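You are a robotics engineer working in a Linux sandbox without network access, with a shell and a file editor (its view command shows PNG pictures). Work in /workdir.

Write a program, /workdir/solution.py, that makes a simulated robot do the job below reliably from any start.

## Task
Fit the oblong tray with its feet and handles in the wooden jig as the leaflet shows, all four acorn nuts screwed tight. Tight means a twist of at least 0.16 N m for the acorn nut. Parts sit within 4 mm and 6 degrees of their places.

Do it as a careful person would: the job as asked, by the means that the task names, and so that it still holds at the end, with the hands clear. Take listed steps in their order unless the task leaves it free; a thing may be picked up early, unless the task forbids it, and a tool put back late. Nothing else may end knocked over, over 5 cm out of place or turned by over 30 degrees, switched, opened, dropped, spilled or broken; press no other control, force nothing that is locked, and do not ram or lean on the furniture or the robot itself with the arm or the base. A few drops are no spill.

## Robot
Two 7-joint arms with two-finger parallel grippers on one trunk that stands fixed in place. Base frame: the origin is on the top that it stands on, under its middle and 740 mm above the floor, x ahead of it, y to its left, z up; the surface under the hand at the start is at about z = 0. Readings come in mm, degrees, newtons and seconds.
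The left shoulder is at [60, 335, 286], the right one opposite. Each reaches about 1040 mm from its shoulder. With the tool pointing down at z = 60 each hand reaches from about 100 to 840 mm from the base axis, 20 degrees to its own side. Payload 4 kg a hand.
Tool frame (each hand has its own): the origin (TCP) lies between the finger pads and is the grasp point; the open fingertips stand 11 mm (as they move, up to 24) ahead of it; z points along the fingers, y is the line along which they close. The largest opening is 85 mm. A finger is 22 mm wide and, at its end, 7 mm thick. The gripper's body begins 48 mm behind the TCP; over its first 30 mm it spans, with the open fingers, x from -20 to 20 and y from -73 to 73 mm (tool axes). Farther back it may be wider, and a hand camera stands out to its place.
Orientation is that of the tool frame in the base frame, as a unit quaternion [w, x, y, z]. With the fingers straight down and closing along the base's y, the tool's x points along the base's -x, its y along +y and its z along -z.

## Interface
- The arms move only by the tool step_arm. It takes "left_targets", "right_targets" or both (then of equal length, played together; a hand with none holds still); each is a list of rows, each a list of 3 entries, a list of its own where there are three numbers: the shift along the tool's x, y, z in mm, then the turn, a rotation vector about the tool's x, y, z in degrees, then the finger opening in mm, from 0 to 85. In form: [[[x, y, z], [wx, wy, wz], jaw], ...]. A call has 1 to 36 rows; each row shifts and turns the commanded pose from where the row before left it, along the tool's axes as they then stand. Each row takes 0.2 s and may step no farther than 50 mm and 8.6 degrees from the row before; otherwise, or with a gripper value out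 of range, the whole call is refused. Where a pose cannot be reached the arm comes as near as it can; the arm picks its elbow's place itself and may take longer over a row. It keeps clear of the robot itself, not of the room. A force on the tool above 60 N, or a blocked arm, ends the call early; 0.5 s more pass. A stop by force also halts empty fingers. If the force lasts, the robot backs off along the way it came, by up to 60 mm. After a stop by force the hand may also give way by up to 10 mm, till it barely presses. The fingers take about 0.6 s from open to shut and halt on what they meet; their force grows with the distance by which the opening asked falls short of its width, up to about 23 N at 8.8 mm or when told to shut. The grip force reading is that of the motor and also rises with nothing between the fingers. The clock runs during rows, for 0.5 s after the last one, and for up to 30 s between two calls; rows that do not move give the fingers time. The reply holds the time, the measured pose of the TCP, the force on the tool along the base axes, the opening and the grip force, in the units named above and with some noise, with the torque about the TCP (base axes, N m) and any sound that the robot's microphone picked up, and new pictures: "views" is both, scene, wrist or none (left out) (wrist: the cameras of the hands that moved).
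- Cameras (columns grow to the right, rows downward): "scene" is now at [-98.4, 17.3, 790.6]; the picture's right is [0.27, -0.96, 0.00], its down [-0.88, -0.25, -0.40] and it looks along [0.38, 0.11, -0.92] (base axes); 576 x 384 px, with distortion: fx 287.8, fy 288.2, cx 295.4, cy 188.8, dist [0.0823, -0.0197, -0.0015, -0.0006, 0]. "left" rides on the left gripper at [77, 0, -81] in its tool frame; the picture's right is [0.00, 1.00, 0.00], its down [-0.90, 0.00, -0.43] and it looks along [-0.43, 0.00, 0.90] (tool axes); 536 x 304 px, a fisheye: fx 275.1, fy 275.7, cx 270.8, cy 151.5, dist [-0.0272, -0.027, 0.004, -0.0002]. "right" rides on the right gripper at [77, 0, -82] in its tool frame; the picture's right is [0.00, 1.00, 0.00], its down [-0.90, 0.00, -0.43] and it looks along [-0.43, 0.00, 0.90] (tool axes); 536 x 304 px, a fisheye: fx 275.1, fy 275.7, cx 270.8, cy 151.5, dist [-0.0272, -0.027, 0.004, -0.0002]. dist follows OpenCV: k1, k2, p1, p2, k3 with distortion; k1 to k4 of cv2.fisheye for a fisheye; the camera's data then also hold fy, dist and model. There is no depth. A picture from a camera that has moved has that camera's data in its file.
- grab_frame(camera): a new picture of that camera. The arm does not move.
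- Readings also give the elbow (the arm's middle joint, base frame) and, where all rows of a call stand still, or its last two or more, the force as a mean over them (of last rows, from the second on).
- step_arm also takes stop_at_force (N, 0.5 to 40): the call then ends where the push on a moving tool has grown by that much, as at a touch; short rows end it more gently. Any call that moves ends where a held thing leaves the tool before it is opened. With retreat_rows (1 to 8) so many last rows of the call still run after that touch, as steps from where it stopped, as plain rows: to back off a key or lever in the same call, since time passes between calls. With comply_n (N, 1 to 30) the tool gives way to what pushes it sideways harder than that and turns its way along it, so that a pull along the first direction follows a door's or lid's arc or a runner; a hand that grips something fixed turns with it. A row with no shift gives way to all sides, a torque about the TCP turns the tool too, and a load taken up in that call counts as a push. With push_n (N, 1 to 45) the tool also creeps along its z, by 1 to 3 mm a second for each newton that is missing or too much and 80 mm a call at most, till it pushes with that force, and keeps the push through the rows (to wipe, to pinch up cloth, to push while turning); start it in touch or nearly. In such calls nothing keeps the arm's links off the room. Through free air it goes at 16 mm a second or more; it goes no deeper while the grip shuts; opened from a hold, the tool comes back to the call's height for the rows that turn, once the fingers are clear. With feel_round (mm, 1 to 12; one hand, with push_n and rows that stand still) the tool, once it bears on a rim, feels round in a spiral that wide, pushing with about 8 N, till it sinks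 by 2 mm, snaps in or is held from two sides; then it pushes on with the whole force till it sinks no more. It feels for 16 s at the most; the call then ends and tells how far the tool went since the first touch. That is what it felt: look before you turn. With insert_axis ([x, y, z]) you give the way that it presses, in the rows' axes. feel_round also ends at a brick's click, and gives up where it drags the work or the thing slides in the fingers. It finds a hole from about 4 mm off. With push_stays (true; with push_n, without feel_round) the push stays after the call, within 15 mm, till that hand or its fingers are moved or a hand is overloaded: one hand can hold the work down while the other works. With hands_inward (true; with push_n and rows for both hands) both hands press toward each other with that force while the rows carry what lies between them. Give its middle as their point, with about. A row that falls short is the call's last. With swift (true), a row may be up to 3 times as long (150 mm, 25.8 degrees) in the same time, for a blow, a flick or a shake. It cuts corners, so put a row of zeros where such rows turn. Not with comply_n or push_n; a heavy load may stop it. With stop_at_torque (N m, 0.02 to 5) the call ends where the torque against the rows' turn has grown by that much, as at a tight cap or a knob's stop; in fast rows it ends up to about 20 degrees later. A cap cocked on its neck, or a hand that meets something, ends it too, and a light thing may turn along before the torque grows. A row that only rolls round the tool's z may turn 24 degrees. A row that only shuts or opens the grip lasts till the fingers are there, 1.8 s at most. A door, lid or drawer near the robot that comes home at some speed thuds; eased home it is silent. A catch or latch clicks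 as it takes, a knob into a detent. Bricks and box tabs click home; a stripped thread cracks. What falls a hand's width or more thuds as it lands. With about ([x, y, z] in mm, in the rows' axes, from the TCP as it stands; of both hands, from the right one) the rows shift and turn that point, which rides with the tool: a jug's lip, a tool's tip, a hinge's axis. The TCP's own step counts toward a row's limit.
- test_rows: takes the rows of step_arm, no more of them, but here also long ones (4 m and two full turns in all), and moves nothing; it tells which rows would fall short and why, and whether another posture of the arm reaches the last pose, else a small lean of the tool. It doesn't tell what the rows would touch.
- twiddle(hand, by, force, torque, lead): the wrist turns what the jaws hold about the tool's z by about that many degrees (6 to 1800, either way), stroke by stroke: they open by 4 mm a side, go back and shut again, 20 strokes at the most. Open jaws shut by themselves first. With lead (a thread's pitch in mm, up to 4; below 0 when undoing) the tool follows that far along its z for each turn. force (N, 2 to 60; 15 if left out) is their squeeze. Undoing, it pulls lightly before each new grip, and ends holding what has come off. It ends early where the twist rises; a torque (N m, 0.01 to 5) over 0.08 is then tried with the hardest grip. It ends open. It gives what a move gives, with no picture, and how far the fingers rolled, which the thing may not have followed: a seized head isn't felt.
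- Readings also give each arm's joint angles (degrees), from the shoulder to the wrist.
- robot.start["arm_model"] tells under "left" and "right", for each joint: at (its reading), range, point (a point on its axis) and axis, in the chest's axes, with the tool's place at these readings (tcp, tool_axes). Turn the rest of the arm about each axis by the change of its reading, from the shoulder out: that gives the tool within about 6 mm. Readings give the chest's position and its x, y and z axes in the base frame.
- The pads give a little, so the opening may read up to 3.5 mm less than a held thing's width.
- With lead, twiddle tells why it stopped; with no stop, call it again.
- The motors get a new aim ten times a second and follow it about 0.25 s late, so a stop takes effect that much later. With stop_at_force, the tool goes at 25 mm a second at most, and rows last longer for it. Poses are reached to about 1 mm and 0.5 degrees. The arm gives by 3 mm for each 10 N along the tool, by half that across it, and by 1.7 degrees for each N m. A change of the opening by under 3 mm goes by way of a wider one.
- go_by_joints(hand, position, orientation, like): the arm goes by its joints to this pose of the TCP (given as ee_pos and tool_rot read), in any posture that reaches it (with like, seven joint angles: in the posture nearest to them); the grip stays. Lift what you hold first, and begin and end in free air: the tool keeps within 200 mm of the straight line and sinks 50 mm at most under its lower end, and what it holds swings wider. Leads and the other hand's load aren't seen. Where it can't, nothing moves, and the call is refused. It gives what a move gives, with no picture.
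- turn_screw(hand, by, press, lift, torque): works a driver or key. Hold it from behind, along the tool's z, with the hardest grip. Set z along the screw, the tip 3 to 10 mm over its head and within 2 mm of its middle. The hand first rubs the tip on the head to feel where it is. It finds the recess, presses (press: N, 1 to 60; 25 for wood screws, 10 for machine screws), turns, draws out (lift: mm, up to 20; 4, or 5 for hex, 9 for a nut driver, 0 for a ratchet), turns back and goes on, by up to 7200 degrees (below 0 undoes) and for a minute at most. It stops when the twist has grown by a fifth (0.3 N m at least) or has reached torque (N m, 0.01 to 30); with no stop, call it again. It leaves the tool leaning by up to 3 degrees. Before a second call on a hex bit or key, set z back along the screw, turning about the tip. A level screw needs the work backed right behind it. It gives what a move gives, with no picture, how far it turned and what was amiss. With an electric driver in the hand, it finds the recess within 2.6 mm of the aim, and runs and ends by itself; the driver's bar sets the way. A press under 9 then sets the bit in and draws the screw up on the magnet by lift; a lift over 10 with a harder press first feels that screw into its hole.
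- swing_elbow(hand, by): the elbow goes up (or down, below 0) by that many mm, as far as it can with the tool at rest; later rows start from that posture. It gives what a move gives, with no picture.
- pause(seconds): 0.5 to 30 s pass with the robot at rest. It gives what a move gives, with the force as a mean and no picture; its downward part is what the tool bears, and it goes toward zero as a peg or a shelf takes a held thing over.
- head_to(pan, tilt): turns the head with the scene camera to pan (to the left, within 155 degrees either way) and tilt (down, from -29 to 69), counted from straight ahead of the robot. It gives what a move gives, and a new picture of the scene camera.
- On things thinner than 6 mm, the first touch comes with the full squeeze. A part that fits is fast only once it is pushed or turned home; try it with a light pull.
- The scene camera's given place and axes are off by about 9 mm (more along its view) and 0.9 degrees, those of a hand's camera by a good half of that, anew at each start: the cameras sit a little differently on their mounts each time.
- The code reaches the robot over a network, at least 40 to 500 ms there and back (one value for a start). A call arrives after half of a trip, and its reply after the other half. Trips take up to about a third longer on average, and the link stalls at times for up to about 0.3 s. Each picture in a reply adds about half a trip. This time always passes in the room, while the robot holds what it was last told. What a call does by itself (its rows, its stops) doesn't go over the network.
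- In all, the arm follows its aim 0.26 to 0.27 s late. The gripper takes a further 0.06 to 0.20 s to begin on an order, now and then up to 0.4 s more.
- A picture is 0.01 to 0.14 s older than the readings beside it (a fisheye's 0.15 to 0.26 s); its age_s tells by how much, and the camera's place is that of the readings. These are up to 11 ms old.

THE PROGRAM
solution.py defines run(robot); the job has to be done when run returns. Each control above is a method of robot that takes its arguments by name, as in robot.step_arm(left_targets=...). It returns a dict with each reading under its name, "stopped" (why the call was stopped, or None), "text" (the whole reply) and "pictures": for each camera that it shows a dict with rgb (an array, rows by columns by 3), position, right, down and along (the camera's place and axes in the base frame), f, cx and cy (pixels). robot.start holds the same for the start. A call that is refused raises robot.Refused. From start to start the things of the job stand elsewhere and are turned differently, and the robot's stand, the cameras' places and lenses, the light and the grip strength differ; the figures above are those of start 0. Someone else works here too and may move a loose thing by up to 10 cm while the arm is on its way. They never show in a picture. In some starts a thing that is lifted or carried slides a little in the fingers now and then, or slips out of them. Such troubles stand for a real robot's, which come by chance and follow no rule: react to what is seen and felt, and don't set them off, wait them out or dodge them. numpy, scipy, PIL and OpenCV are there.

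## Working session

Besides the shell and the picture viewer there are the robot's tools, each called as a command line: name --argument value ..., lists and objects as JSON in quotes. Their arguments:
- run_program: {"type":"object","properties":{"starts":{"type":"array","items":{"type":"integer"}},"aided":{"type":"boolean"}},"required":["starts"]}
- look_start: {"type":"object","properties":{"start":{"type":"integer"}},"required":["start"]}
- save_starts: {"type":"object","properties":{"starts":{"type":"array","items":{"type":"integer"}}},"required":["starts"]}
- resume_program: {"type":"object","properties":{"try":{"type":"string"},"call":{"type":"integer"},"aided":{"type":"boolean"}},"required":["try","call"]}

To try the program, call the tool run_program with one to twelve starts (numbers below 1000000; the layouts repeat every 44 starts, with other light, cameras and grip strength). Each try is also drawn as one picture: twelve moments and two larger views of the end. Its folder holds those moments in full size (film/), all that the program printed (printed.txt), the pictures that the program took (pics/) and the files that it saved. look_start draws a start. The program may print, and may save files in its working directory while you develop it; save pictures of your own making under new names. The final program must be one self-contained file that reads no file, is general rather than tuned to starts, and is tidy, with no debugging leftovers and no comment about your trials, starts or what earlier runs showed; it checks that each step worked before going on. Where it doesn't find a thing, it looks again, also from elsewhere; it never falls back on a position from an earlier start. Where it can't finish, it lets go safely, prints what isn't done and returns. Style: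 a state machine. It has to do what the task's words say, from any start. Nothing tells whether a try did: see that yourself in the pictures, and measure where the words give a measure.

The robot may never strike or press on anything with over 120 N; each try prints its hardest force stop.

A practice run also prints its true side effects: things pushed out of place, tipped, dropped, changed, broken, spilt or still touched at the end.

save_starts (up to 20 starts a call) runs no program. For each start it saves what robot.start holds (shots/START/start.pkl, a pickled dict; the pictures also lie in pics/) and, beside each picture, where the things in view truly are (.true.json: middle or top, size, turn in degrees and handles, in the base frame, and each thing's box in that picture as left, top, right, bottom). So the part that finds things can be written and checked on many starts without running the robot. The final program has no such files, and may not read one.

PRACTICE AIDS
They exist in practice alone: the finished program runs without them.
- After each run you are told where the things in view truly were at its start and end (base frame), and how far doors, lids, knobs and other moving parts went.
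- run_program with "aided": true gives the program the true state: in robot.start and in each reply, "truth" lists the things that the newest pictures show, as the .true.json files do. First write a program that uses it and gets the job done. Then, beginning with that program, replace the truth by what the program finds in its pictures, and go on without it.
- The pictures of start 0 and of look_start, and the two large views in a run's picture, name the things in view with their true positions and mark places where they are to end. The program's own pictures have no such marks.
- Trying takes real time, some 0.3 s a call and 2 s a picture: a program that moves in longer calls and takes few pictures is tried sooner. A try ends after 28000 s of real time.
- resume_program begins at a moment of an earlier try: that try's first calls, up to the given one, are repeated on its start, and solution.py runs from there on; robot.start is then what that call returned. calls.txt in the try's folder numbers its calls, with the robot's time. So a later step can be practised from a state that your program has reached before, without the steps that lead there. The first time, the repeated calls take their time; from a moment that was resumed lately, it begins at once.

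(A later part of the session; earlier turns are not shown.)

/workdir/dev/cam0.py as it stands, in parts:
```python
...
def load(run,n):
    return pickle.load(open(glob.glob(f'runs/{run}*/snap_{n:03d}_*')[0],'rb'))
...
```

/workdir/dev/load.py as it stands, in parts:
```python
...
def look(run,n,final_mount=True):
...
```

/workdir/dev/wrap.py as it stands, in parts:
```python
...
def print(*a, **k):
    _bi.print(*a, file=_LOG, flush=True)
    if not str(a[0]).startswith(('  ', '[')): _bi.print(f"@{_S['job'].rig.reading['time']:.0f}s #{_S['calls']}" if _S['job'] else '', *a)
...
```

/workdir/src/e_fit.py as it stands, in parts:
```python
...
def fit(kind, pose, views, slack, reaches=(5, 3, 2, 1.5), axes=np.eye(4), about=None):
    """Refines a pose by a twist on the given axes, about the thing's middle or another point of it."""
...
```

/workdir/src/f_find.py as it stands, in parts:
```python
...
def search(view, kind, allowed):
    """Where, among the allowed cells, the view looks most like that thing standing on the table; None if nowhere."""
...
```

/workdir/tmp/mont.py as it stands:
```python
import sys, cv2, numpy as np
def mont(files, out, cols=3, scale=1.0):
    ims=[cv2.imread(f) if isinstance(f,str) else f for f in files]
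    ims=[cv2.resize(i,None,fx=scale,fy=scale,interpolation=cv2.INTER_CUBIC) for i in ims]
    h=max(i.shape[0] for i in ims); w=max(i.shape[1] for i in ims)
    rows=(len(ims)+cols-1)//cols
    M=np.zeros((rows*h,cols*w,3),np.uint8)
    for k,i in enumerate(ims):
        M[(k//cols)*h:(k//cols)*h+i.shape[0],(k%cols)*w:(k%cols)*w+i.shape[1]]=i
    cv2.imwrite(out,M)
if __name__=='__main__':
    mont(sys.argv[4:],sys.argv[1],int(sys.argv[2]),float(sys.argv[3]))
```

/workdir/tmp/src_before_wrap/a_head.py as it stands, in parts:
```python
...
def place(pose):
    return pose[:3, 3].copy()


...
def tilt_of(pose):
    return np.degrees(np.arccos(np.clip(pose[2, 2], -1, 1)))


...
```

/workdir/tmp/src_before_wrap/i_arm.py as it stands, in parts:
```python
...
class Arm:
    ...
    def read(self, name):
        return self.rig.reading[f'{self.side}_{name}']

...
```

```bash
cd /workdir && cat src/m_job.py
```

```text
# ---------------------------------------------------------------- the job

HEAD_POSES = ((0, 62), (-35, 58), (35, 58), (0, 45), (-75, 60), (75, 60))
CATCH = {'foot': 7.0, 'tray': 15.5, 'handle': 12.5, 'nut': 2.5}     # how high over its seat a part can catch
PLAY = {'foot': 2.0, 'tray': 3.5, 'handle': 10.5, 'nut': 1.3}        # how high over its seat it still counts as in
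SLIDE = 8.0         # how far a part may have slid down in the fingers
NUT_HEIGHT = 29.0
TRAY_MOMENT = 0.36  # N m, on a hand that holds the tray by its long side
MOST_SAG = 15.0     # of the tray in the fingers
TWISTS = (0.24, 0.21, 0.19)     # N m; a weak grip may slide at the higher ones
MOST_TRIES = 12     # at one part or slot
MOST_MISHAPS = 45
MOST_STEPS = 1200
PATIENCE = 5000     # seconds
BAD_NUMBERS = (ArithmeticError, LookupError, ValueError, cv2.error)     # what a useless picture can lead to


@dataclass
class Task:
    """A part on its way to a slot or, with no slot, to a free place on the table."""
    part: Thing
    slot: Slot = None
    transfer: Transfer = None
    arm: Arm = None
    misses: int = 0
    stroke: Stroke = None
    turned: float = 0.0


class Job:
    """The state machine: each state is a method that returns the next one, or None at the end."""

    def __init__(self, robot):
        self.rig = Rig(robot)
        self.bench = self.motion = self.task = self.scene = None
        self.stage = 'foot'     # the kind of part whose step has been begun
        self.upset = False      # whether something may have disturbed the assembly
        self.hunt, self.studied = None, []
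        self.mishaps = 0

    def run(self):
        state, deadline = self.survey, self.rig.reading['time'] + PATIENCE
        for _ in range(MOST_STEPS):
            if not state or self.rig.reading['time'] > deadline or self.mishaps > MOST_MISHAPS:
                break
            try:
                state = state()
            except (Mishap, *BAD_NUMBERS) as mishap:
                print(mishap)
                self.mishaps += 1
                state = self.recover
        self.finish()

    # ---- getting to know the bench

    def survey(self):
        """Finds the table, the jig, the leaflet and the wall with the head camera."""
        for camera in self.rig.cameras.values():
            camera.mount = np.zeros(6)
        for arm in self.rig.arms:
            arm.unwind()
        for pan, tilt in HEAD_POSES:
            self.rig.call('head_to', pan=pan, tilt=tilt)
            self.scene = self.rig.look('scene')
            top = find_table(self.scene)
            jig = search(self.scene, 'jig', (top > 70) & cells_near(vec(450, 0), 550))
            leaflet = jig and jig.match > 0.4 and self.find_leaflet(top, jig.pose)
            if leaflet:
                self.bench = Bench(top, jig.pose, leaflet.pose, find_wall(self.scene, jig.pose, leaflet.pose), doubt=25)
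                self.motion = Motion(self.rig, self.bench)
                return self.measure_jig
        raise Mishap('the jig and the leaflet are not to be seen')

    def find_leaflet(self, top, jig):
        return search(self.scene, 'leaflet', (top > 40) & cells_near(place(jig), 600) & ~cells_near(place(jig), 170))

    def measure_jig(self):
        """Looks at both ends of the jig from all round, which gives its place and how each camera sits."""
        bench, views = self.bench, []
        for arm in self.rig.arms:
            self.motion.looks.clear()
            for number, spin in enumerate((45, 135, 225, 315)):
                for end in (STUD_X, -STUD_X)[::(-1) ** number]:
                    target = carry(bench.jig, (end, 0, JIG_TOP))
                    yaw = stance_of(arm.side, shift(*target) @ DOWN)[0] + OUTWARD[arm.side] * spin
                    with suppress(NoWay):
                        views.append(self.motion.visit(target, (235, 290), [arm], (yaw, yaw - 25, yaw + 25)))
        bench.jig, matches = calibrate(rough_jig(views, bench.jig), views + [self.scene])
        for name in SIDES:
            if sum(match > 0.6 for view, match in zip(views, matches) if view.camera is self.rig.cameras[name]) < 3:
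                raise Mishap(f'the {name} camera has not got the measure of the jig')
        bench.top, bench.slots, bench.doubt = find_table(self.scene), slots_of(bench.jig), 0
        leaflet = self.find_leaflet(bench.top, bench.jig)
        rough = leaflet.pose if leaflet else bench.leaflet
        bench.leaflet = fit('leaflet', rough, views, FLAT, (22, 14, 8, 5, 3, 2)).pose
        bench.wall = find_wall(self.scene, bench.jig, bench.leaflet)
        self.overlook(self.scene)
        for view in views:
            self.notice(view)
        return self.choose

    def overlook(self, view):
        """Takes hints of where the tray and the small parts are from the head camera."""
        bench = self.bench
        if 'tray' in bench.missing():
            hidden = behind_leaflet(bench.leaflet, place(view.lens.pose), np.dstack([FLOOR_PLAN, 0 * bench.top]))
            tray = search(view, 'tray', (bench.top > 70) & ~hidden)
            if tray:
                bench.loose = bench.small_parts() + [Thing('tray', tray.pose)]
        notice(view, bench, lambda point: True)

    def notice(self, view):
        notice(view, self.bench, lambda point: view.sharpness(point) > 0.65)

    # ---- accounting for the parts

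    def times_studied(self, part):
        return sum(np.linalg.norm((part.centre - point)[:2]) < 30 for point in self.studied)

    def hints(self):
        """The hints that are worth a closer look; if a kind has one too many, all of that kind are in doubt."""
        balance = self.bench.balance()
        for part in self.bench.loose:
            if part.sure and balance[part.kind] > 0 and not self.times_studied(part):
                part.question()
        least = 0 if self.bench.missing() else WELL_SEEN
        return [part for part in self.bench.loose
                if not part.sure and part.quality >= least and self.times_studied(part) < 3]

    def take_stock(self):
        """Follows up the hints and, while a part is missing, looks further afield."""
        hints, missing = self.hints(), self.bench.missing()
        if hints:
            best = max(hints, key=lambda hint: (hint.kind == 'tray', hint.quality + 0.3 * (hint.kind in missing)))
            self.task = Task(best)
            return self.study
        if not missing:
            return self.choose
        self.hunt = self.hunt or self.look_further()
        for _ in self.hunt:
            return self.take_stock
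        print(f'not to be found: a {" and a ".join(sorted(missing))}')
        return None

    def look_further(self):
        """Yields after each look: from the head, then from the hands all over the table; then it doubts every part."""
        points = FLOOR_PLAN[::20, ::20].reshape(-1, 2)
        reach = np.min([np.linalg.norm(points - shoulder[:2], axis=1) for shoulder in SHOULDER.values()], 0)
        points = points[(plan_value(self.bench.top, points) > 0) & (reach < 900)]
        for _ in range(2):
            for arm in self.rig.arms:
                self.motion.rest(arm)
            for pan, tilt in HEAD_POSES:
                self.rig.call('head_to', pan=pan, tilt=tilt)
                self.overlook(self.rig.look('scene'))
            yield
            for point in sorted(points, key=lambda point: np.linalg.norm(point - place(self.bench.jig)[:2])):
                with suppress(NoWay):
                    self.notice(self.motion.visit(vec(*point, 0), (300, 360)))
                    yield
            for part in self.bench.loose:
                part.question()
            self.studied = []
            yield

    def study(self):
        """Looks at a hint from several sides, until it is plain what lies there and how."""
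        bench, hint = self.bench, self.task.part
        point, views, found = hint.centre, [], None
        self.studied.append(point)
        with suppress(NoWay):
            while len(views) < 3 and not (found and found.kind != 'nut'):
                views.append(self.motion.visit(point, (290, 350, 420) if hint.kind == 'tray' else (220, 270, 340)))
                if bench.untouched and hint.kind != 'tray':
                    self.notice(views[-1])
                    if hint.sure or hint not in bench.loose:
                        return self.take_stock
                if len(views) > 1:
                    found = self.make_out(views, hint)
        bench.loose.remove(hint)
        if found:
            hint.kind, hint.pose, hint.quality, hint.sure = found.kind, found.pose, 1.0, True
            self.admit(hint)
        for view in views:
            self.notice(view)
        return self.take_stock

    def make_out(self, views, hint):
        """What the views show at a hint, or None; a nut may have fallen onto a stud, where the handle half hides it."""
        if hint.kind == 'tray':
            return examine_tray(views, hint.pose)
        for slot in self.bench.slots:
            if self.stage == slot.kind == 'nut' and not slot.filled and apart(slot.pose, hint.pose) < 60:
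                if sum(self.shows(view, slot) for view in views) > 1:
                    return Thing('nut', slot.entry)
        return examine(views, self.bench, hint.centre)

    def admit(self, part):
        """Enters a part that has been made out: in its slot if it has come to rest right there, else as a loose one."""
        for slot in self.bench.slots:
            if not slot.filled and slot.holds(part) and slot.kind == self.bench.next_slot().kind:
                slot.filled = True
                return
        self.bench.loose.append(part)

    # ---- deciding what comes next

    def choose(self):
        """Clears away what has gone astray, then picks the next slot in the leaflet's order and a part for it."""
        bench, slot = self.bench, self.bench.next_slot()
        bench.doubt = 0
        if bench.missing() or self.hints():
            return self.take_stock
        bench.loose, self.hunt = [part for part in bench.loose if part.sure], None
        covered = any(part.kind == 'tray' and part.astray for part in bench.loose)
        if not covered and (self.upset or (slot and slot.kind) != self.stage):
            return self.inspect
        if not slot or slot.tries >= MOST_TRIES:
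            return None
        for part in sorted(bench.loose, key=lambda part: part.kind != 'tray'):
            if (part.astray or self.in_the_way(part)) and part.tries < MOST_TRIES:
                if self.take_on(part, None):
                    self.upset = part.astray
                    return self.approach
                if part.astray and part.tries < MOST_TRIES / 2:     # it may not lie quite as it seemed to
                    part.tries += 1
                    part.question()
                    self.studied = []
                    return self.take_stock
        if slot.filled:
            self.task = Task(None, slot)
            return self.reach_nut
        parts = sorted((part for part in bench.loose if part.kind == slot.kind and part.tries < MOST_TRIES),
                       key=lambda part: apart(part.pose, slot.pose) + 150 * part.tries - 1000 * part.set_aside)
        for goal, part in itertools.product((slot, None), parts):
            if self.take_on(part, goal):
                return self.approach
        slot.tries += 2
        for part in parts:
            part.question()
        raise Mishap(f'no hand can pick up a {slot.kind}')

    def in_the_way(self, part):
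        """Whether the tray is due, and would hit or cover a small part."""
        ends = carry(part.pose, [(0, -20, 0), (0, 20, 0)]) if part.kind == 'handle' else part.centre
        return (self.stage == 'tray' and part.kind != 'tray' and not part.set_aside
                and np.min(tray_radius(self.bench.jig, ends, 45)) < 1)

    def take_on(self, part, slot):
        """Plans a part's way to a slot, or with no slot to a free place; returns whether there is one."""
        usual = [holds_of(part.kind, part.fallen)]
        if not slot:
            places = self.motion.free_places(part.kind, part.centre, [part])
            transfer = self.motion.plan(part, usual, places)
            if not transfer and part.kind != 'tray':
                transfer = self.plan_rescue(part, places)
        elif part.kind == 'tray' or not part.astray:
            most_skew = np.inf if part.set_aside or part.kind == 'tray' else 1
            transfer = self.motion.plan(part, usual, equivalents(part.kind, slot.entry), part.kind == 'nut', most_skew)
        else:
            return False
        if transfer:
            self.task = Task(part, slot, transfer, self.rig.arms[SIDES.index(transfer.side)])
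        return bool(transfer)

    def plan_rescue(self, part, places):
        """Plans to move a cornered part into the open, as near upright as can be, if need be close by the leaflet."""
        families = list(makeshift_holds(part))
        slopes = [slope for slope, _ in RESTS[part.kind] if slope < tilt_of(part.pose) - 10] + [None]
        for self.bench.doubt, slope in itertools.product((-8, -16), slopes):
            transfer = self.motion.plan(part, families, places @ laid(part.kind, part.pose, slope))
            if transfer:
                return transfer
        self.bench.doubt = 0
        return None

    # ---- picking up

    def approach(self):
        """Brings the open hand near the part and looks whether it is still where it was seen."""
        task, part = self.task, self.task.part
        part.tries += 1
        pick = part.pose @ task.transfer.grasp
        self.motion.go(task.arm, pick @ shift(z=-HOVER), task.transfer.holds.opening)
        pose = relocate(self.rig.look(task.arm.side), part)
        if pose is not None:
            (distance, angle), part.pose = gap(part.pose, pose), pose
            return self.grasp if distance < 5 and angle < 8 else self.choose
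        if part.tries % 3 == 0:     # it has been made out here again and again, so this view is a poor one
            return self.grasp
        part.question()
        self.studied = []
        self.motion.tried.append(pick)
        return self.choose

    def grasp(self):
        """Closes the fingers on the part, notes how it sits in them, and lifts it."""
        arm, part = self.task.arm, self.task.part
        holds, tool = self.task.transfer.holds, part.pose @ self.task.transfer.grasp
        part.question()
        self.bench.untouched, self.studied = False, []
        self.motion.tried.append(tool)
        arm.move(tool @ shift(z=-42))
        arm.move(tool @ shift(z=-12), 4, stop_at_force=4)
        arm.glide(tool, 2, stop_at_force=4)
        if gap(arm.tool, tool)[0] > 3.5:
            raise Mishap(f'the fingers have met something beside the {part.kind}')
        if part.kind == 'tray' and part.tries % 3 and relocate(self.rig.look(arm.side), part) is None:
            raise Mishap('the tray is not where it was')
< truncated lines 312-330 >
...tray':
            return part.pose
        aside = (inverse(arm.tool) @ part.pose @ self.task.transfer.grasp)[1, 3]
        centred = shift(*-aside * arm.tool[:3, 1]) @ part.pose
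        found = fit(part.kind, part.pose, [self.rig.look(arm.side)], (3, 3, 0, 0, 0, 6), (7, 4, 3, 2, 1.5))
        if found.match < 0.25 and part.tries % 3 and not part.astray:
            raise Mishap(f'the {part.kind} is not where it was')
        return found.pose if found.match > 0.6 else centred

    # ---- putting in

    def carry(self):
        """Takes the part to just over its goal; the tray, which may sag, stays well above the studs if it can."""
        task, arm = self.task, self.task.arm
        kind, goal = arm.load.kind, task.transfer.goal
        for height in (75, 50) if task.slot and kind == 'tray' else ():
            with suppress(NoWay):
                self.motion.go(arm, shift(z=height) @ goal @ inverse(arm.load.pose))
                return self.line_up_tray
        self.motion.go(arm, shift(z=CATCH[kind] + 16 if task.slot else 25) @ goal @ inverse(arm.load.pose))
        if not task.slot:
            return self.set_down
        if task.misses and kind in ('foot', 'nut'):
            self.check_hold(arm)
        return self.line_up_tray if kind == 'tray' else self.seat

    def check_hold(self, arm):
        """Looks at the foot or nut in the fingers, in which it may have slid down."""
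        view, pose = self.rig.look(arm.side), arm.tool @ arm.load.pose
        level = turn(z=yaw_of(arm.tool @ turn(z=90)) - 90)
        found = max((fit(arm.load.kind, shift(z=-drop) @ pose, [view], (1, 0.4, 5, 0.5, 2, 4), axes=level)
                     for drop in (0, 3, 6, 9, 12)), key=lambda found: found.snug)
        if found.match > 0.65:
            arm.load.pose = inverse(arm.tool) @ found.pose

    def line_up_tray(self):
        """Measures the tray's holes with the free hand's camera and brings them over the studs."""
        arm, transfer = self.task.arm, self.task.transfer
        viewer, view, height = self.rig.other(arm), None, np.inf
        for needed in np.linspace(0.7, 0.35, 9):
            held = arm.tool @ arm.load.pose
            view = self.rig.look(viewer.side) if view else self.motion.visit(place(held) - (0, 0, 15), (255, 295, 340))
            holes = find_holes(view, held, carry(transfer.grasp, (0, 0, TIP - 5)))
            if holes.match * holes.seen < needed:
                view = None
                continue
            arm.load.pose = inverse(arm.tool) @ holes.pose
            if gap(arm.load.pose, inverse(transfer.grasp))[1] > MOST_SAG:
                raise Mishap('the tray sags in the fingers')
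            change, settled = gap(holes.pose, held), height < 30
            height = 22 if settled else 26 if change[1] < 2 else 40
            arm.move(shift(z=height) @ transfer.goal @ inverse(arm.load.pose), 4)
            if settled and change[0] < 1.2 and change[1] < 0.8:
                return self.seat
        raise Mishap("the tray's holes can't be lined up")

    def seat(self):
        """Lowers the part into its slot, feeling round where it catches."""
        task, arm = self.task, self.task.arm
        kind, goal = arm.load.kind, task.transfer.goal
        tool = goal @ inverse(arm.load.pose)

        def lower():
            height = (arm.tool @ arm.load.pose)[2, 3] - goal[2, 3]
            arm.glide(shift(z=-height - 3) @ arm.aim, 0.7, stop_at_force=2.5)
            return (arm.tool @ arm.load.pose)[2, 3] - goal[2, 3]

        for height in (9, 5.5, 3) if kind != 'tray' else (3,):
            if arm.glide(shift(z=CATCH[kind] + height) @ tool, 3, stop_at_force=3):
                break
        first = height = lower()
        for radius in (1.2, 2.2, None):
            if -2.2 < height <= PLAY[kind] or 0 < height < first - 0.75 * CATCH[kind] and kind != 'nut':
                return self.release
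            if radius and 0 < height < CATCH[kind] + SLIDE:
                self.feel_round(arm, shift(z=height) @ goal, radius)
                height = lower()
        task.slot.tries += 1
        task.misses += 1
        arm.move(shift(z=max(CATCH[kind] + 16 - height, 16)) @ arm.aim, 2)
        taken = kind != 'tray' and height > CATCH[kind] + SLIDE + 4
        if taken:
            self.bench.loose.append(Thing(kind, goal, WELL_SEEN))
        if taken or task.misses > 1:
            raise Mishap(f'the {task.slot.name} does not go in')
        return self.carry

    def feel_round(self, arm, centre, radius):
        """Presses the held part down lightly and moves it round in a widening spiral, with a little waggle."""
        waggle = 2.5 * (1 + self.task.misses) if arm.load.kind == 'foot' else 0.4
        poses = [shift(*radius * min(1, n / 16) * vec(np.cos(n * np.pi / 4), np.sin(n * np.pi / 4)))
                 @ centre @ turn(z=waggle * np.sin(n * np.pi / 6)) @ inverse(arm.load.pose) for n in range(1, 25)]
        downward = (-arm.aim[2, :3]).round(4).tolist()
        arm.play(poses + [centre @ inverse(arm.load.pose)] * 3, push_n=3, insert_axis=downward)

    def unload(self, arm):
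        """Enters the part that leaves the fingers as a hint, until it has been seen again."""
        part = self.task.part
        part.pose, arm.load = arm.tool @ arm.load.pose, None
        self.bench.loose.append(part)

    def let_go(self, arm, opening):
        self.unload(arm)
        arm.grip(opening)
        arm.move(arm.aim @ shift(z=-40), 6)

    def release(self):
        """Lets go of a part that is in, and looks whether it stays there; a nut is felt for as it is screwed down."""
        arm, slot = self.task.arm, self.task.slot
        if slot.kind == 'nut':
            pivot, angles = arm.tool @ arm.load.pose, np.linspace(0, FIRST_TURN, 7)[1:]
            arm.play([shift(z=-angle / 360) @ turned_about(pivot, angle) @ arm.aim for angle in angles])
        self.let_go(arm, holds_of(slot.kind).release)
        slot.filled = True
        self.bench.loose.remove(self.task.part)
        if slot.kind != 'nut':
            self.confirm(slot, self.rig.look(arm.side))
        return self.choose

    def set_down(self):
        """Lowers the part until it touches the table and lets go of it, to be picked up afresh."""
        task, arm = self.task, self.task.arm
        tool = task.transfer.goal @ inverse(arm.load.pose)
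        force = 7 if arm.load.kind == 'tray' else 2.5
        if not arm.glide(shift(z=10) @ tool, 3, stop_at_force=force):
            arm.glide(shift(z=-12) @ tool, 1.2, stop_at_force=force)
        if arm.tool[2, 3] - tool[2, 3] > 16 and task.misses < 4:
            task.misses += 1
            self.bench.loose.append(Thing('nut', task.transfer.goal))
            raise Mishap(f'something is under the {arm.load.kind}')
        task.part.set_aside = True
        self.let_go(arm, min(OPEN, arm.width + 14))
        return self.choose

    # ---- checking

    def shows(self, view, slot):
        """Whether the view shows the part in its slot."""
        found = fit(slot.kind, slot.entry, [view], (2, 2, 0, 0, 0, 2), (5, 3, 2, 1.5))
        distance, angle = gap(found.pose, slot.entry)
        return found.match > 0.45 and found.seen > 0.3 and distance < (2.8 if slot.kind == 'foot' else 4) and angle < 5

    def confirm(self, slot, view):
        """Makes sure that the part is in its slot, by that view or by up to three more from other sides."""
        target, distances = carry(slot.pose, middle(slot.kind)), (290, 350) if slot.kind == 'tray' else (200, 250, 300)
        with suppress(NoWay):
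            if self.shows(view, slot) or any(self.shows(self.motion.visit(target, distances), slot) for _ in range(3)):
                return
        self.vacate(slot)

    def vacate(self, slot):
        """Gives up a part that isn't in its slot after all; it is then looked for round there."""
        slot.filled = False
        slot.tries += 1
        self.bench.loose.append(Thing(slot.kind, slot.pose, WELL_SEEN))
        raise Mishap(f'the {slot.name} has not stayed in its place')

    def inspect(self):
        """Looks over the uppermost parts of the assembly before the next step covers them, or after an upset."""
        filled, due = [slot for slot in self.bench.slots if slot.filled], self.bench.next_slot()
        if filled and filled[-1].kind != 'nut':
            view = self.motion.visit(carry(self.bench.jig, (0, 0, 40)), (270, 320, 380))
            for slot in filled:
                if slot.kind == filled[-1].kind:
                    self.confirm(slot, view)
            self.notice(view)
        self.stage, self.upset = due and due.kind, False
        return self.choose

    # ---- screwing

    def reach_nut(self):
        """Brings a hand's open fingers down round the nut that is to be screwed."""
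        task, slot = self.task, self.task.slot
        slot.tries += 1
        options = [(stroke.cost + 0.6 * arm.resting, arm, stroke) for arm in self.rig.arms
                   for stroke in strokes(self.motion.space(arm, [slot]), slot.pose, arm.aim)]
        for _, arm, stroke in sorted(options, key=lambda option: option[0])[:8]:
            with suppress(NoWay):
                self.motion.go(arm, stroke.at(stroke.first) @ shift(z=-40), STROKE_OPENING + 3)
                if self.motion.allows(arm, [stroke.at(roll) for roll in np.linspace(stroke.first, stroke.last, 9)]):
                    task.arm, task.stroke = arm, stroke
                    for back, step in ((26, 6), (12, 3), (0, 2)):
                        arm.move(stroke.at(stroke.first) @ shift(z=-back), step, stop_at_force=4)
                    return self.run_down
        raise Mishap(f'no hand can turn the {slot.name}')

    def run_down(self):
        """Turns the nut in short strokes beside the handle until it resists."""
        task, arm, stroke = self.task, self.task.arm, self.task.stroke
        while task.turned < 1.6 * THREAD * 360:
            poses, jaws = [], []
            for roll in (stroke.roll_of(arm.aim), stroke.last, stroke.last):
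                back, onward = stroke.rows(roll, stroke.first), stroke.rows(stroke.first, stroke.last)
                poses += back + onward
                jaws += [STROKE_OPENING] * len(back) + [0] * len(onward)
            if arm.play(poses, jaws, stop_at_torque=0.12):
                return self.tighten
            task.turned += 3 * (stroke.last - stroke.first)
            if abs(arm.width - holds_of('nut').width) > 3:
                self.vacate(task.slot)
        return self.tighten

    def tighten(self):
        """Twists the nut with the hardest grip until the wrist feels that it is tight."""
        task, arm, stroke = self.task, self.task.arm, self.task.stroke
        roll = float(np.clip(-12, stroke.first, stroke.last - 24))
        for _ in range(3):
            arm.grip(STROKE_OPENING)
            arm.play(stroke.rows(stroke.roll_of(arm.aim), roll))
            twist = TWISTS[min(task.misses, len(TWISTS) - 1)]
            reply = self.rig.call('twiddle', hand=arm.side, by=24, force=60, torque=twist, lead=1)
            arm.resume()
            arm.jaw = arm.width
            if 'rose to the torque' in (reply['stopped'] or ''):
                return self.gauge
        task.misses += 1
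        if task.misses > 5:
            raise Mishap(f'the {task.slot.name} does not get tight')
        return self.run_down

    def gauge(self):
        """Touches the tight nut's top, to make sure that it has come all the way down."""
        arm, slot, stroke = self.task.arm, self.task.slot, self.task.stroke
        tool = stroke.at(stroke.roll_of(arm.aim))
        arm.move(tool @ shift(z=-40), 6)
        arm.grip(0)
        touched = arm.glide(tool @ shift(z=-15), 1.5, stop_at_force=2.5)
        top = carry(inverse(slot.pose), carry(arm.tool, (0, 0, TIP)))[2]
        slot.tight = bool(touched) and top < NUT_HEIGHT + THREAD / 2
        arm.move(tool @ shift(z=-50), 6)
        if not slot.tight:
            raise Mishap(f'the {slot.name} binds before it is down')
        return self.choose

    # ---- when something has gone wrong

    def recover(self):
        """Frees the hands: a part that is still held is set down, one that has fallen is looked for."""
        if not self.bench or not self.bench.slots:
            return self.survey
        self.upset, self.hunt, self.studied = True, None, []
        for arm in self.rig.arms:
            if arm.load and not arm.holding:
                self.unload(arm)
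                part = self.task.part
                part.pose = upright(*part.centre[:2], 0, yaw_of(part.pose))
                part.pose[2, 3] = self.bench.level(part.centre) if part.kind != 'tray' else 0
            if not arm.load and arm.tool[2, 3] < 110:
                arm.grip(max(arm.jaw, min(OPEN, arm.width + 11)))
                arm.glide(arm.aim @ shift(z=-40), 5)
        return self.put_away if any(arm.load for arm in self.rig.arms) else self.choose

    def put_away(self):
        """Takes the held part to a free place on the table, upright if that can be done."""
        task, arm = self.task, self.task.arm
        if arm.load.kind == 'tray':     # if it has sagged, the table will push it back
            arm.load.pose = inverse(task.transfer.grasp)
            arm.glide(shift(z=max(0, 160 - arm.aim[2, 3])) @ arm.aim, 8)
        places = self.motion.free_places(arm.load.kind, place(arm.tool))
        for goals in (places, places @ laid(arm.load.kind, arm.tool @ arm.load.pose)) if len(places) else ():
            tools = goals @ inverse(arm.load.pose)
            costs = place_costs(self.motion.space(arm), tools, round(arm.width + 14)) + swing(tools, arm.aim)
            for index in np.argsort(costs)[:min(12, np.count_nonzero(np.isfinite(costs)))]:
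                with suppress(NoWay):
                    self.motion.go(arm, shift(z=25) @ tools[index])
                    task.slot, task.transfer.goal = None, goals[index]
                    return self.carry
        print(f'there is no free place for the {arm.load.kind}')
        self.lay_down(arm)
        return self.choose

    def lay_down(self, arm):
        """Lowers the held part onto whatever is under it and lets go."""
        arm.glide(shift(z=-arm.aim[2, 3]) @ arm.aim, 3, stop_at_force=3)
        self.let_go(arm, min(OPEN, arm.width + 12))

    def finish(self):
        """Lets go of anything still held, takes the hands clear and tells what isn't done."""
        for arm in self.rig.arms:
            with suppress(Mishap):
                if arm.load:
                    self.lay_down(arm)
            with suppress(Mishap):
                if self.motion:
                    self.motion.rest(arm)
        slots = self.bench.slots if self.bench else []
        undone = [slot.name for slot in slots if not slot.done] if slots else ['everything']
        print('not done: ' + ', '.join(undone) if undone else 'the tray is fitted and its four nuts are tight')


def run(robot):
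    Job(robot).run()
```

```bash
cd /workdir && cat dev/load.py && cat src/e_fit.py && grep -h "fit shows L[0-9]* foot" runs/037_*/log.txt runs/039_*/log.txt | sed -E 's/.* m([0-9.]+) s([0-9.]+) .* T([0-9]+) z([0-9-]+)\].*/\1 \2 \3 \4/' | awk '{k=($3>3)?"tilt":"ok"; b=int($1*10)/10; c[k" "b]++} END{for(x in c)print x,c[x]}' | sort
```

```text
import glob as _g, sys as _s, pickle, json, time
_s.path.insert(0,'/workdir/tmp')
from mont import mont
for _f in sorted(_g.glob('/workdir/src/[a-z]_*.py')): exec(compile(open(_f).read(),_f,'exec'))
np.set_printoptions(precision=2,suppress=True,linewidth=200)
def start(s): return pickle.load(open(f'/workdir/shots/{s}/start.pkl','rb'))
def snap(r,n):
    d=pickle.load(open(_g.glob(f'/workdir/runs/{r:03d}*/snap_{n:03d}_*')[0],'rb')); return d
def truth(s):
    out=[]
    for c in('scene','left','right'):
        for t in json.load(open(f'/workdir/shots/{s}/pics/000_{c}.true.json'))['things']:
            if not any(t['name']==o['name'] and np.allclose(t['centre'],o['centre'],atol=3) for o in out): out.append(t)
    return out
def tool_of(r,side):
    q=r[side+'_tool_rot']; T=shift(*r[side+'_ee_pos']); T[:3,:3]=Rotation.from_quat([*q[1:],q[0]]).as_matrix(); return T
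MOUNT0={'left':vec(3.54,-12.16,-10.15,-0.49,-0.5,0.04),'right':vec(-0.75,-0.72,0.02,-0.27,0,-0.26),'scene':vec(1.96,-0.7,8,-0.26,0.17,0.1)}
_cams={}
def cams(s):
    if s not in _cams:
        st=start(s); _cams[s]={c:Camera(table_colour(st['pictures'][c]),MOUNT0[c].copy() if s==0 else np.zeros(6)) for c in('scene','left','right')}
    return _cams[s]
def mkview(pic,r,name,cam):
    B=[TRUNK]; blocks=[]
    for side in SIDES:
        T=tool_of(r,side); w=min(85,max(0,r[side+'_gripper_width']))
        if side==name: blocks=[carry(T,b) for b in finger_blocks(w)]
        else: B.append(carry_balls(T,hand_balls(round(w))))
        B.append(link_balls(side,vec(*r[side+'_elbow']),wrist_of(T)))
    return View(pic,cam,np.vstack(B),blocks)
def startview(s,name):
    st=start(s); return mkview(st['pictures'][name],st,name,cams(s)[name])
def snapview(r,n):
    d=snap(r,n); p=d['pic']
    name='scene' if p['model']!='fisheye' else min(SIDES,key=lambda s:np.linalg.norm(vec(*d['last'][s+'_ee_pos'])-p['position']))
    v=mkview(p,d['last'],name,cams(0)[name]); v.tool=tool_of(d['last'],name) if name!='scene' else None; v.truth=d.get('truth'); v.last=d['last']
    return v
def draw(view,items,k=2,crop=None,reach=1.5):
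    im=cv2.resize((255*np.clip(view.picture['rgb']/255.,0,1)**0.75).astype(np.uint8)[...,::-1],None,fx=k,fy=k,interpolation=cv2.INTER_CUBIC)
    for kind,pose in items:
        P,_=edge_points(kind,pose,view.lens)
        for u in view.lens.project(carry(pose,P)): cv2.circle(im,tuple(np.round((u+.5)*k-.5).astype(int)),1 if k>3 else 0,(255,0,0),-1)
        if reach:
            for u in Edges(view,kind,pose,reach).pixels: cv2.circle(im,tuple(np.round((u+.5)*k-.5).astype(int)),1 if k>3 else 0,(0,255,0),-1)
    if crop:
        c=view.lens.project(carry(items[0][1],middle(items[0][0])))*k
        im=cv2.getRectSubPix(im,crop,(float(round(c[0])),float(round(c[1]))))
    return im
def tpose(t):
    """true pose of an upright thing"""
    return upright(*t['centre'][:2],t['foot_top_z'][0],t['yaw'])
KIND={'tray foot':'foot','oblong tray':'tray','tray handle':'handle','acorn nut':'nut','leaflet':'leaflet'}
def ps(P): return f"{place(P).round(2)} yaw {yaw_of(P):.2f} tilt {tilt_of(P):.2f}"
def home(side): return shift(300, 305 * OUTWARD[side], 830) @ turn(y=-35) @ turn(z=180) @ DOWN @ shift(z=HAND)
def parked(side):
    T=home(side); return np.vstack([carry_balls(T,hand_balls(40)),link_balls(side,posture(side,T)[1],wrist_of(T))])
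def truebench(s,L=None):
    L=L or pickle.load(open('/workdir/dev/layouts.pkl','rb')); l=L[s]; T=truth(s)
    tray=[tpose(t) for t in T if 'oblong' in t['name']][0]
    lf=[tpose(t) for t in T if 'leaflet' in t['name']][0]
    jig=l.get('cjig')
    if jig is None: jig=shift(*(place(tray)-place(l['tray']))*(0.8,0.8,0))@l['jig']
    b=Bench(l['top'],jig,lf,l.get('cwall',l['wall']@shift(y=10)))
    b.loose=[Thing(KIND[t['name']],tpose(t),1.0,True) for t in T if KIND.get(t['name']) in SEAT_HEIGHT]; b.slots=slots_of(jig)
    return b
import zlib
def look(run,n,final_mount=True):
    D=sorted(_g.glob(f'/workdir/runs/{run}*'),key=len)[0]; d=pickle.loads(zlib.decompress(open(f'{D}/look_{n:03d}.pkl','rb').read()))
    d['pic']['rgb']=cv2.imdecode(d['pic']['rgb'],1); mount=d['mount']
    if final_mount and not mount.any():
        st=sorted(_g.glob(f'{D}/state_*'))
        if st: mount=state(st[0])['cameras'][d['name']].mount
    v=mkview(d['pic'],d['last'],d['name'],Camera(d['wood'],mount)); v.d=d; v.truth=d['truth']; v.number=n
    if d['name']!='scene': v.tool=tool_of(d['last'],d['name'])
    if d['bench']:
        B=d['bench']; v.bench=Bench(B['top'].astype(float),B['jig'],B['leaflet'],B['wall'],[Thing(*p) for p in B['loose']],slots_of(B['jig']))
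        for s,f in zip(v.bench.slots,B['filled']): s.filled=f
        v.bench.untouched=B.get('untouched',False)
    return v
class _U(pickle.Unpickler):
    def persistent_load(self,n): return globals()[n]
def state(f):
    import io; return _U(io.BytesIO(zlib.decompress(open(f,'rb').read()))).load()


# ---------------------------------------------------------------- fitting a thing's edges to pictures

def ring(points):
    """The segments of a closed line."""
    return np.stack([points, np.roll(points, -1, 0)], 1)


def square(x, y, half_x, half_y, z):
    return box((x - half_x, x + half_x), (y - half_y, y + half_y), (z,))[[0, 1, 3, 2]]


# Edges other than the silhouette; seen from above, the thing lies to their right.
CREASES = {
    'jig': np.vstack([ring(square(0, 0, *JIG_HALF, JIG_EDGE))]
                     + [ring(square(x, y, POCKET_HALF, POCKET_HALF, JIG_EDGE - 0.5)[::-1]) for x, y in STUDS]),
    'holes': np.vstack([ring(lathe([(3.7, 1.5)], 16) + (x, y, 0)) for x, y in STUDS]),
    'leaflet': ring(sheet_points((-210, 210), (0, 265))[[0, 1, 3, 2]]),
}


def silhouette(kind, pose, eye):
    """The outline of each convex piece as seen from the eye: its corners, and its walls of sight."""
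    eye = carry(inverse(pose), eye)
    ahead = unit(middle(kind) - eye)
    across = unit(np.cross(ahead, (0.3, 0.4, 0.1)))
    axes = np.stack([across, np.cross(ahead, across)], 1)
    outlines = []
    for piece in SHAPES[kind]:
        flat = (piece - eye) @ axes / np.maximum((piece - eye) @ ahead, 1.0)[:, None]
        corners = piece[cv2.convexHull(flat.astype(np.float32), returnPoints=False)[:, 0]]
        outlines.append((corners, unit(np.cross(corners - eye, np.roll(corners, -1, 0) - eye))))
    return eye, outlines


def edge_points(kind, pose, lens):
    """Points along the edges that the lens sees, in the thing's frame, and the edges' directions."""
    if kind in CREASES:
        segments, outlines = CREASES[kind], []
    else:
        eye, outlines = silhouette(kind, pose, place(lens.pose))
        segments = np.vstack([ring(corners) for corners, _ in outlines])
    ends = lens.project(carry(pose, segments))
    run = np.r_[0, np.cumsum(np.linalg.norm(ends[:, 1] - ends[:, 0], axis=1))]
    spots = np.interp(np.linspace(0, run[-1], int(np.clip(run[-1] / 2, 30, 260)) + 2)[1:-1], run, np.arange(len(run)))
    first, last = np.swapaxes(segments[spots.astype(int)], 0, 1)
    points, directions = first + (last - first) * (spots % 1)[:, None], unit(last - first)
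    shown = np.ones(len(points), bool)
    for _, walls in outlines:
        shown &= np.min((points - eye) @ walls.T, 1) < 0.05
    return points[shown], directions[shown]


class Edges:
    """Where a view shows the edges of a thing that is about at the given pose, looked for within `reach` pixels."""

    def __init__(self, view, kind, pose, reach):
        self.view = view
        points, directions = edge_points(kind, pose, view.lens)
        pixels = view.lens.project(carry(pose, points))
        along = unit(view.lens.project(carry(pose, points + 0.1 * directions)) - pixels)
        outward = np.c_[along[:, 1], -along[:, 0]]
        offsets = np.arange(-reach - 2, reach + 2.1, 0.5)
        lines = (pixels[:, None] + outward[:, None] * offsets[:, None]).astype(np.float32)

        def across(image):
            return cv2.remap(image, lines[..., 0], lines[..., 1], cv2.INTER_CUBIC)

        inside = across(view.contrast(kind))
        clear = across(view.clear.astype(np.float32)) > 0.9
        fall = (inside[:, :-8] + inside[:, 2:-6] - inside[:, 6:-2] - inside[:, 8:]) / 2
        fall *= clear[:, 1:-7] & clear[:, 7:-1]
        colours = across(view.smooth)
        slope = np.linalg.norm(colours[:, 3:-5] - colours[:, 5:-3], axis=-1)
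        offsets = offsets[4:-4]
        rough = np.argmax(fall * (1 - 0.3 * np.abs(offsets) / reach), 1)
        near = np.abs(offsets - offsets[rough, None]) < 1.1
        rows, best = np.arange(len(points)), np.clip(np.argmax(slope * near, 1), 1, len(offsets) - 2)
        before, peak, after = (slope[rows, best + k] for k in (-1, 0, 1))
        curve = np.minimum(before - 2 * peak + after, -1e-6)
        found = offsets[best] + np.clip(0.25 * (before - after) / curve, -0.5, 0.5)
        both_sides = len(offsets) // 2 + np.array([1, 7])
        in_view = clear[:, both_sides].all(1) & (across(view.washed_out)[:, both_sides].min(1) < 0.5)
        good = in_view & (fall[rows, rough] > 0.15)
        self.points, self.outward = points[good], outward[good]
        self.pixels = (pixels + outward * found[:, None])[good]
        self.expected, self.total = np.count_nonzero(in_view), len(points)

    def misfit(self, pose):
        return np.sum((self.view.lens.project(carry(pose, self.points)) - self.pixels) * self.outward, 1)


def settle(measure, slack, reaches):
    """The numbers that bring a model's edges onto those seen; `slack` is how far each may be from zero.

    measure(numbers, reach) looks for the edges and returns their misfit as a function of the numbers.
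    """
    numbers, free = np.zeros(len(slack)), np.flatnonzero(slack)
    stiffness = np.diag(1 / np.asarray(slack, float)[free] ** 2)
    for reach in reaches:
        misfit = measure(numbers, reach)
        errors = misfit(numbers)
        slopes = np.stack([(misfit(numbers + 0.05 * np.eye(len(slack))[k]) - errors) / 0.05 for k in free], 1)
        step = np.zeros(len(free))
        for scale in reach * vec(1, 0.6, 0.4, 0.25, 0.25):
            weighted = slopes.T / (1 + ((errors + slopes @ step) / scale) ** 2)
            step = -np.linalg.solve(weighted @ slopes + stiffness, weighted @ errors + stiffness @ numbers[free])
        numbers[free] += step
    return numbers


@dataclass
class Fit:
    pose: np.ndarray
    match: float    # the share of the edges in view that the pictures bear out
    seen: float     # the share of all edges that are in view
    snug: float     # like the match, but each edge counts for more the nearer it is


def fit(kind, pose, views, slack, reaches=(5, 3, 2, 1.5), axes=np.eye(4), about=None):
    """Refines a pose by a twist on the given axes, about the thing's middle or another point of it."""
    pivot = shift(*carry(pose, middle(kind) if about is None else about))
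    pivot[:3, :3] = axes[:3, :3]

    def moved(twist):
        return pivot @ shift(*twist[:3]) @ turn(*twist[3:]) @ inverse(pivot) @ pose

    def measure(twist, reach):
        edges[:] = [Edges(view, kind, moved(twist), reach) for view in views]
        return misfit

    def misfit(twist):
        return np.concatenate([seen.misfit(moved(twist)) for seen in edges])

    edges = []
    twist = settle(measure, slack, reaches)
    expected = sum(seen.expected for seen in edges)
    errors = np.abs(misfit(twist))
    return Fit(moved(twist), match=np.count_nonzero(errors < 1) / max(expected, 1),
               seen=expected / sum(seen.total for seen in edges),
               snug=np.sum(1 / (1 + (errors / 0.5) ** 2)) / max(expected, 1))


def support(view, kind, pose):
    """How well a view bears out all the edges of a thing at that pose, from 0 to 1."""
    edges = Edges(view, kind, pose, 1.5)
    return np.sum(1 / (1 + (edges.misfit(pose) / 0.5) ** 2)) / edges.total


def calibrate(jig, views):
    """Refines the jig's pose and the mounts of the views' cameras together; returns the pose and each view's match."""
    cameras = list({id(view.camera): view.camera for view in views}.values())
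    mounts = np.array([camera.mount for camera in cameras])

    def apply(numbers):
        for camera, mount in zip(cameras, mounts + numbers[3:].reshape(-1, 6)):
            camera.mount = mount
        for view in views:
            view.refocus()
        return nudged(jig, vec(*numbers[:2], 0, 0, 0, numbers[2]))

    def measure(numbers, reach):
        pose = apply(numbers)
        edges[:] = [Edges(view, 'jig', pose, reach) for view in views]
        return misfit

    def misfit(numbers):
        pose = apply(numbers)
        return np.concatenate([seen.misfit(pose) for seen in edges])

    edges = []
    slack = np.r_[30, 30, 5, [4, 4, 4, 0.4, 0.4, 0.4] * len(cameras)]
    pose = apply(settle(measure, slack, (22, 16, 10, 6, 3, 2, 1.5, 1.5)))
    return pose, [np.count_nonzero(np.abs(seen.misfit(pose)) < 1) / max(seen.expected, 1) for seen in edges]
ok 0 7
ok 0.4 3
ok 0.5 20
ok 0.6 52
ok 0.7 56
ok 0.8 62
ok 0.9 30
ok 1 3
tilt 0.4 3
tilt 0.5 1
tilt 0.6 1
```

```bash
cd /workdir && cat > tmp/tiltfoot.py <<'E'
exec(open('/workdir/dev/load.py').read())
import re,glob
rows=[]
for D in sorted(glob.glob('runs/037_*')+glob.glob('runs/039_*')):
    name=D.split('/')[1]; cache={}
    for line in open(D+'/log.txt'):
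        m=re.search(r'fit shows L(\d+) foot \(([-\d.]+) ([-\d.]+) .* m([\d.]+) s([\d.]+) .* T(\d+) z([-\d]+)\]',line)
        if not m: continue
        n=int(m[1]); x,y,mt,s,T=map(float,m.groups()[1:6])
        if mt<0.4 or s<0.3: continue
        try: v=cache.get(n) or look(name,n)
        except Exception as e: continue
        cache={n:v}
        slot=min((q for q in v.bench.slots if q.kind=='foot'),key=lambda q:np.linalg.norm(place(q.pose)[:2]-(x,y)))
        f0=fit('foot',slot.entry,[v],(2,2,0,0,0,2),(5,3,2,1.5))
        f1=fit('foot',slot.entry,[v],(1,1,1,8,8,2),(7,5,3,2,1.5),about=(0,0,0))
        rows.append((T,tilt_of(f1.pose),f0.match,f1.match,f0.snug,f1.snug,name,n))
rows.sort(key=lambda r:-r[1])
print(len(rows))
for r in rows[:22]: print('T%2d tilt %.1f m %.2f -> %.2f snug %.2f -> %.2f'%r[:6],r[6:])
print([r for r in rows if r[0]>3])
E
time python3 tmp/tiltfoot.py
```

```text
227
T15 tilt 16.2 m 0.42 -> 0.90 snug 0.36 -> 0.63 ('039_start109', 76)
T15 tilt 13.3 m 0.46 -> 0.79 snug 0.34 -> 0.68 ('039_start109', 77)
T15 tilt 12.7 m 0.53 -> 0.82 snug 0.39 -> 0.62 ('039_start109', 66)
T14 tilt 12.6 m 0.66 -> 0.89 snug 0.54 -> 0.61 ('039_start109', 75)
T 0 tilt 10.5 m 0.56 -> 0.60 snug 0.42 -> 0.46 ('037_start89', 50)
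T 0 tilt 8.2 m 0.54 -> 0.60 snug 0.37 -> 0.45 ('039_start108', 56)
T 0 tilt 8.0 m 0.41 -> 0.69 snug 0.35 -> 0.50 ('039_start106', 55)
T 0 tilt 7.3 m 0.88 -> 0.68 snug 0.65 -> 0.53 ('039_start106', 56)
T 0 tilt 7.0 m 0.71 -> 0.81 snug 0.51 -> 0.50 ('039_start104', 50)
T 0 tilt 6.9 m 0.56 -> 0.82 snug 0.47 -> 0.55 ('037_start91', 26)
T 0 tilt 6.7 m 0.73 -> 0.76 snug 0.46 -> 0.54 ('039_start108', 34)
T 0 tilt 6.7 m 0.50 -> 0.68 snug 0.37 -> 0.46 ('037_start95', 31)
T 0 tilt 6.7 m 0.60 -> 0.72 snug 0.44 -> 0.48 ('039_start108', 65)
T 0 tilt 6.6 m 0.52 -> 0.57 snug 0.38 -> 0.45 ('039_start108', 57)
T 0 tilt 6.4 m 0.60 -> 0.74 snug 0.43 -> 0.49 ('039_start111', 23)
T 0 tilt 6.2 m 0.64 -> 0.79 snug 0.46 -> 0.50 ('039_start111', 33)
T 0 tilt 6.0 m 0.57 -> 0.56 snug 0.42 -> 0.34 ('039_start106', 60)
T 0 tilt 5.9 m 0.62 -> 0.74 snug 0.45 -> 0.52 ('037_start93', 43)
T 0 tilt 5.5 m 0.61 -> 0.68 snug 0.39 -> 0.45 ('037_start101', 34)
T 0 tilt 5.4 m 0.66 -> 0.69 snug 0.49 -> 0.56 ('037_start100', 27)
T 0 tilt 5.2 m 0.55 -> 0.71 snug 0.40 -> 0.46 ('037_start96', 28)
T 0 tilt 5.2 m 0.84 -> 0.96 snug 0.63 -> 0.72 ('039_start103', 89)
[(15.0, np.float64(16.1585509209783), np.float64(0.41975308641975306), np.float64(0.9014084507042254), np.float64(0.35909969113266427), np.float64(0.6340135067491575), '039_start109', 76), (15.0, np.float64(13.260526923419441), np.float64(0.45714285714285713), np.float64(0.7941176470588235), np.float64(0.3365610998047872), np.float64(0.6751796969940852), '039_start109', 77), (15.0, np.float64(12.711559700613307), np.float64(0.5344827586206896), np.float64(0.8245614035087719), np.float64(0.38559704866533967), np.float64(0.6238649144154386), '039_start109', 66), (14.0, np.float64(12.610503568857894), np.float64(0.66), np.float64(0.8928571428571429), np.float64(0.5412452162157261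), np.float64(0.6105627902097057), '039_start109', 75)]
real	0m11.986s
user	0m9.903s
sys	0m0.229s
```

```bash
cd /workdir && cat src/g_bench.py && grep -n "def examine" -A62 src/f_find.py | head -150
```

```text
# ---------------------------------------------------------------- what stands where

def block(low, high, frame=np.eye(4)):
    """A box, as the pose of its middle and its half sizes."""
    low, high = vec(*low), vec(*high)
    return frame @ shift(*(low + high) / 2), (high - low) / 2


def rim_block(first, last):
    run = last - first
    half = np.linalg.norm(run) / 2
    frame = upright(*(first + last) / 2, np.degrees(np.arctan2(run[1], run[0]))) @ turn(x=30)
    return block((-half, -1.5, -13), (half, 1.5, 13), frame)


# What the arms keep clear of, with a margin round the leaflet and before the wall.
BLOCKS = {
    'foot': [block((-11.5, -11.5, 0), (11.5, 11.5, 31.5)), block((-3, -3, 31), (3, 3, 47.5))],
    'nut': [block((-11, -11, 0), (11, 11, 29))],
    'handle': [block((-10, -62, 0), (10, 62, 3.5)), block((-5, -24, 0), (5, 24, 51))],
    'tray': [block((-120, -75, 0), (120, 75, 3))] + [rim_block(*ends) for ends in ring(oval(143, 93.5, 12, 20))],
    'jig': [block((-JIG_HALF[0], -JIG_HALF[1], 0), (*JIG_HALF, JIG_TOP))],
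    'leaflet': [block((-228, -14, -150), (228, 40, 165), SHEET), block((-228, 0, 0), (228, 110, 200))],
    'wall': [block((-2000, 5, 0), (2000, 500, 2000))],
    'table': [block((-2000, -2000, -100), (2000, 2000, -2))],
}
WELL_SEEN = 0.55


@dataclass(eq=False)
class Thing:
    kind: str
    pose: np.ndarray
    quality: float = 0.0    # how well it has been seen
    sure: bool = False      # whether it is more than a hint
    tries: int = 0          # how often a hand has gone for it
    set_aside: bool = False

    @property
    def centre(self):
        return carry(self.pose, middle(self.kind))

    @property
    def fallen(self):
        return self.kind != 'tray' and tilt_of(self.pose) > 25

    @property
    def astray(self):
        """Whether it does anything but stand on the table."""
        return tilt_of(self.pose) > 1 or abs(self.pose[2, 3]) > 1

    def question(self):
        """Makes it a hint again, and one that is sure to be followed up."""
        self.sure, self.quality = False, WELL_SEEN


@dataclass(eq=False)
class Slot:
    """A part's place in the assembly."""
    kind: str
    pose: np.ndarray
    name: str
    filled: bool = False
    tight: bool = False
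    tries: int = 0

    @property
    def entry(self):
        """The pose in which its part is let go of."""
        return self.pose @ shift(z=THREAD * (self.kind == 'nut'))

    @property
    def done(self):
        return self.filled and (self.tight or self.kind != 'nut')

    def holds(self, part):
        """Whether a part has come to rest right here; a nut may still stand on the tip of its stud."""
        if part.kind == self.kind == 'nut':
            return apart(part.pose, self.pose) < 6 and part.pose[2, 3] > self.pose[2, 3] - 2 and not part.fallen
        turns = wrapped(yaw_of(part.pose) - yaw_of(self.pose), SYMMETRY[self.kind])
        return (part.kind == self.kind and gap(part.pose, self.pose)[0] < 2.8
                and max(abs(turns), tilt_of(part.pose)) < (7 if self.kind == 'foot' else 2.5))


SEAT_HEIGHT = {'foot': POCKET_FLOOR, 'tray': 43.0, 'handle': 46.0, 'nut': 49.7}
SYMMETRY = {'foot': 90, 'tray': 180, 'handle': 180, 'nut': 30}
TRAY_FLOOR = 3.0
THREAD = 6.3    # the depth that a nut is screwed down by, at 1 mm a turn


def slots_of(jig):
    """The assembly's places, in the leaflet's order."""
    spots = {'foot': STUDS, 'tray': [(0, 0)], 'handle': [(STUD_X, 0), (-STUD_X, 0)], 'nut': STUDS}
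    return [Slot(kind, jig @ shift(x, y, SEAT_HEIGHT[kind]), f'{kind} {number}' if kind != 'tray' else kind)
            for kind in spots for number, (x, y) in enumerate(spots[kind], 1)]


def tray_radius(tray, points, margin=0.0):
    """Under 1 for points above or below the tray, 1 at that margin round its rim."""
    return np.sum((carry(inverse(tray), points)[..., :2] / (150 + margin, 100 + margin)) ** 4, -1) ** 0.25


@dataclass
class Bench:
    top: np.ndarray     # for each cell of the floor plan, how far it lies inside the table's edge
    jig: np.ndarray
    leaflet: np.ndarray
    wall: np.ndarray
    loose: list = field(default_factory=list)
    slots: list = field(default_factory=list)
    doubt: float = 0.0  # added to the margin round the leaflet
    untouched: bool = True

    def next_slot(self):
        return next((slot for slot in self.slots if not slot.done), None)

    def balance(self):
        """For each kind, by how many the loose parts that are sure outnumber the empty slots."""
        counts = Counter(part.kind for part in self.loose if part.sure)
        counts.subtract(slot.kind for slot in self.slots if not slot.filled)
        return counts

    def missing(self):
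        return {kind for kind, count in self.balance().items() if count < 0}

    def small_parts(self):
        return [part for part in self.loose if part.kind != 'tray']

    def parts(self, kind=None):
        """The parts whose places are known, loose or fitted."""
        return [part for part in self.loose + [slot for slot in self.slots if slot.filled] if kind in (None, part.kind)]

    def blocks(self, without=()):
        things = [('table', np.eye(4)), ('wall', self.wall), ('leaflet', self.leaflet), ('jig', self.jig)]
        things += [(part.kind, part.pose) for part in self.parts() if part not in without]
        poses, halves = zip(*[(pose @ frame, half + self.doubt * (kind == 'leaflet'))
                              for kind, pose in things for frame, half in BLOCKS[kind]])
        return np.array(poses), np.array(halves)

    def over_jig(self, points):
        return np.all(np.abs(carry(inverse(self.jig), points)[..., :2]) < JIG_HALF, -1)

    def level(self, points):
        """The height of what a small part would rest on at these points."""
        heights = np.where(self.over_jig(points), JIG_TOP, 0.0)
        for tray in self.parts('tray'):
            heights = np.where(tray_radius(tray.pose, points) < 0.95, tray.pose[2, 3] + TRAY_FLOOR, heights)
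        return heights
```

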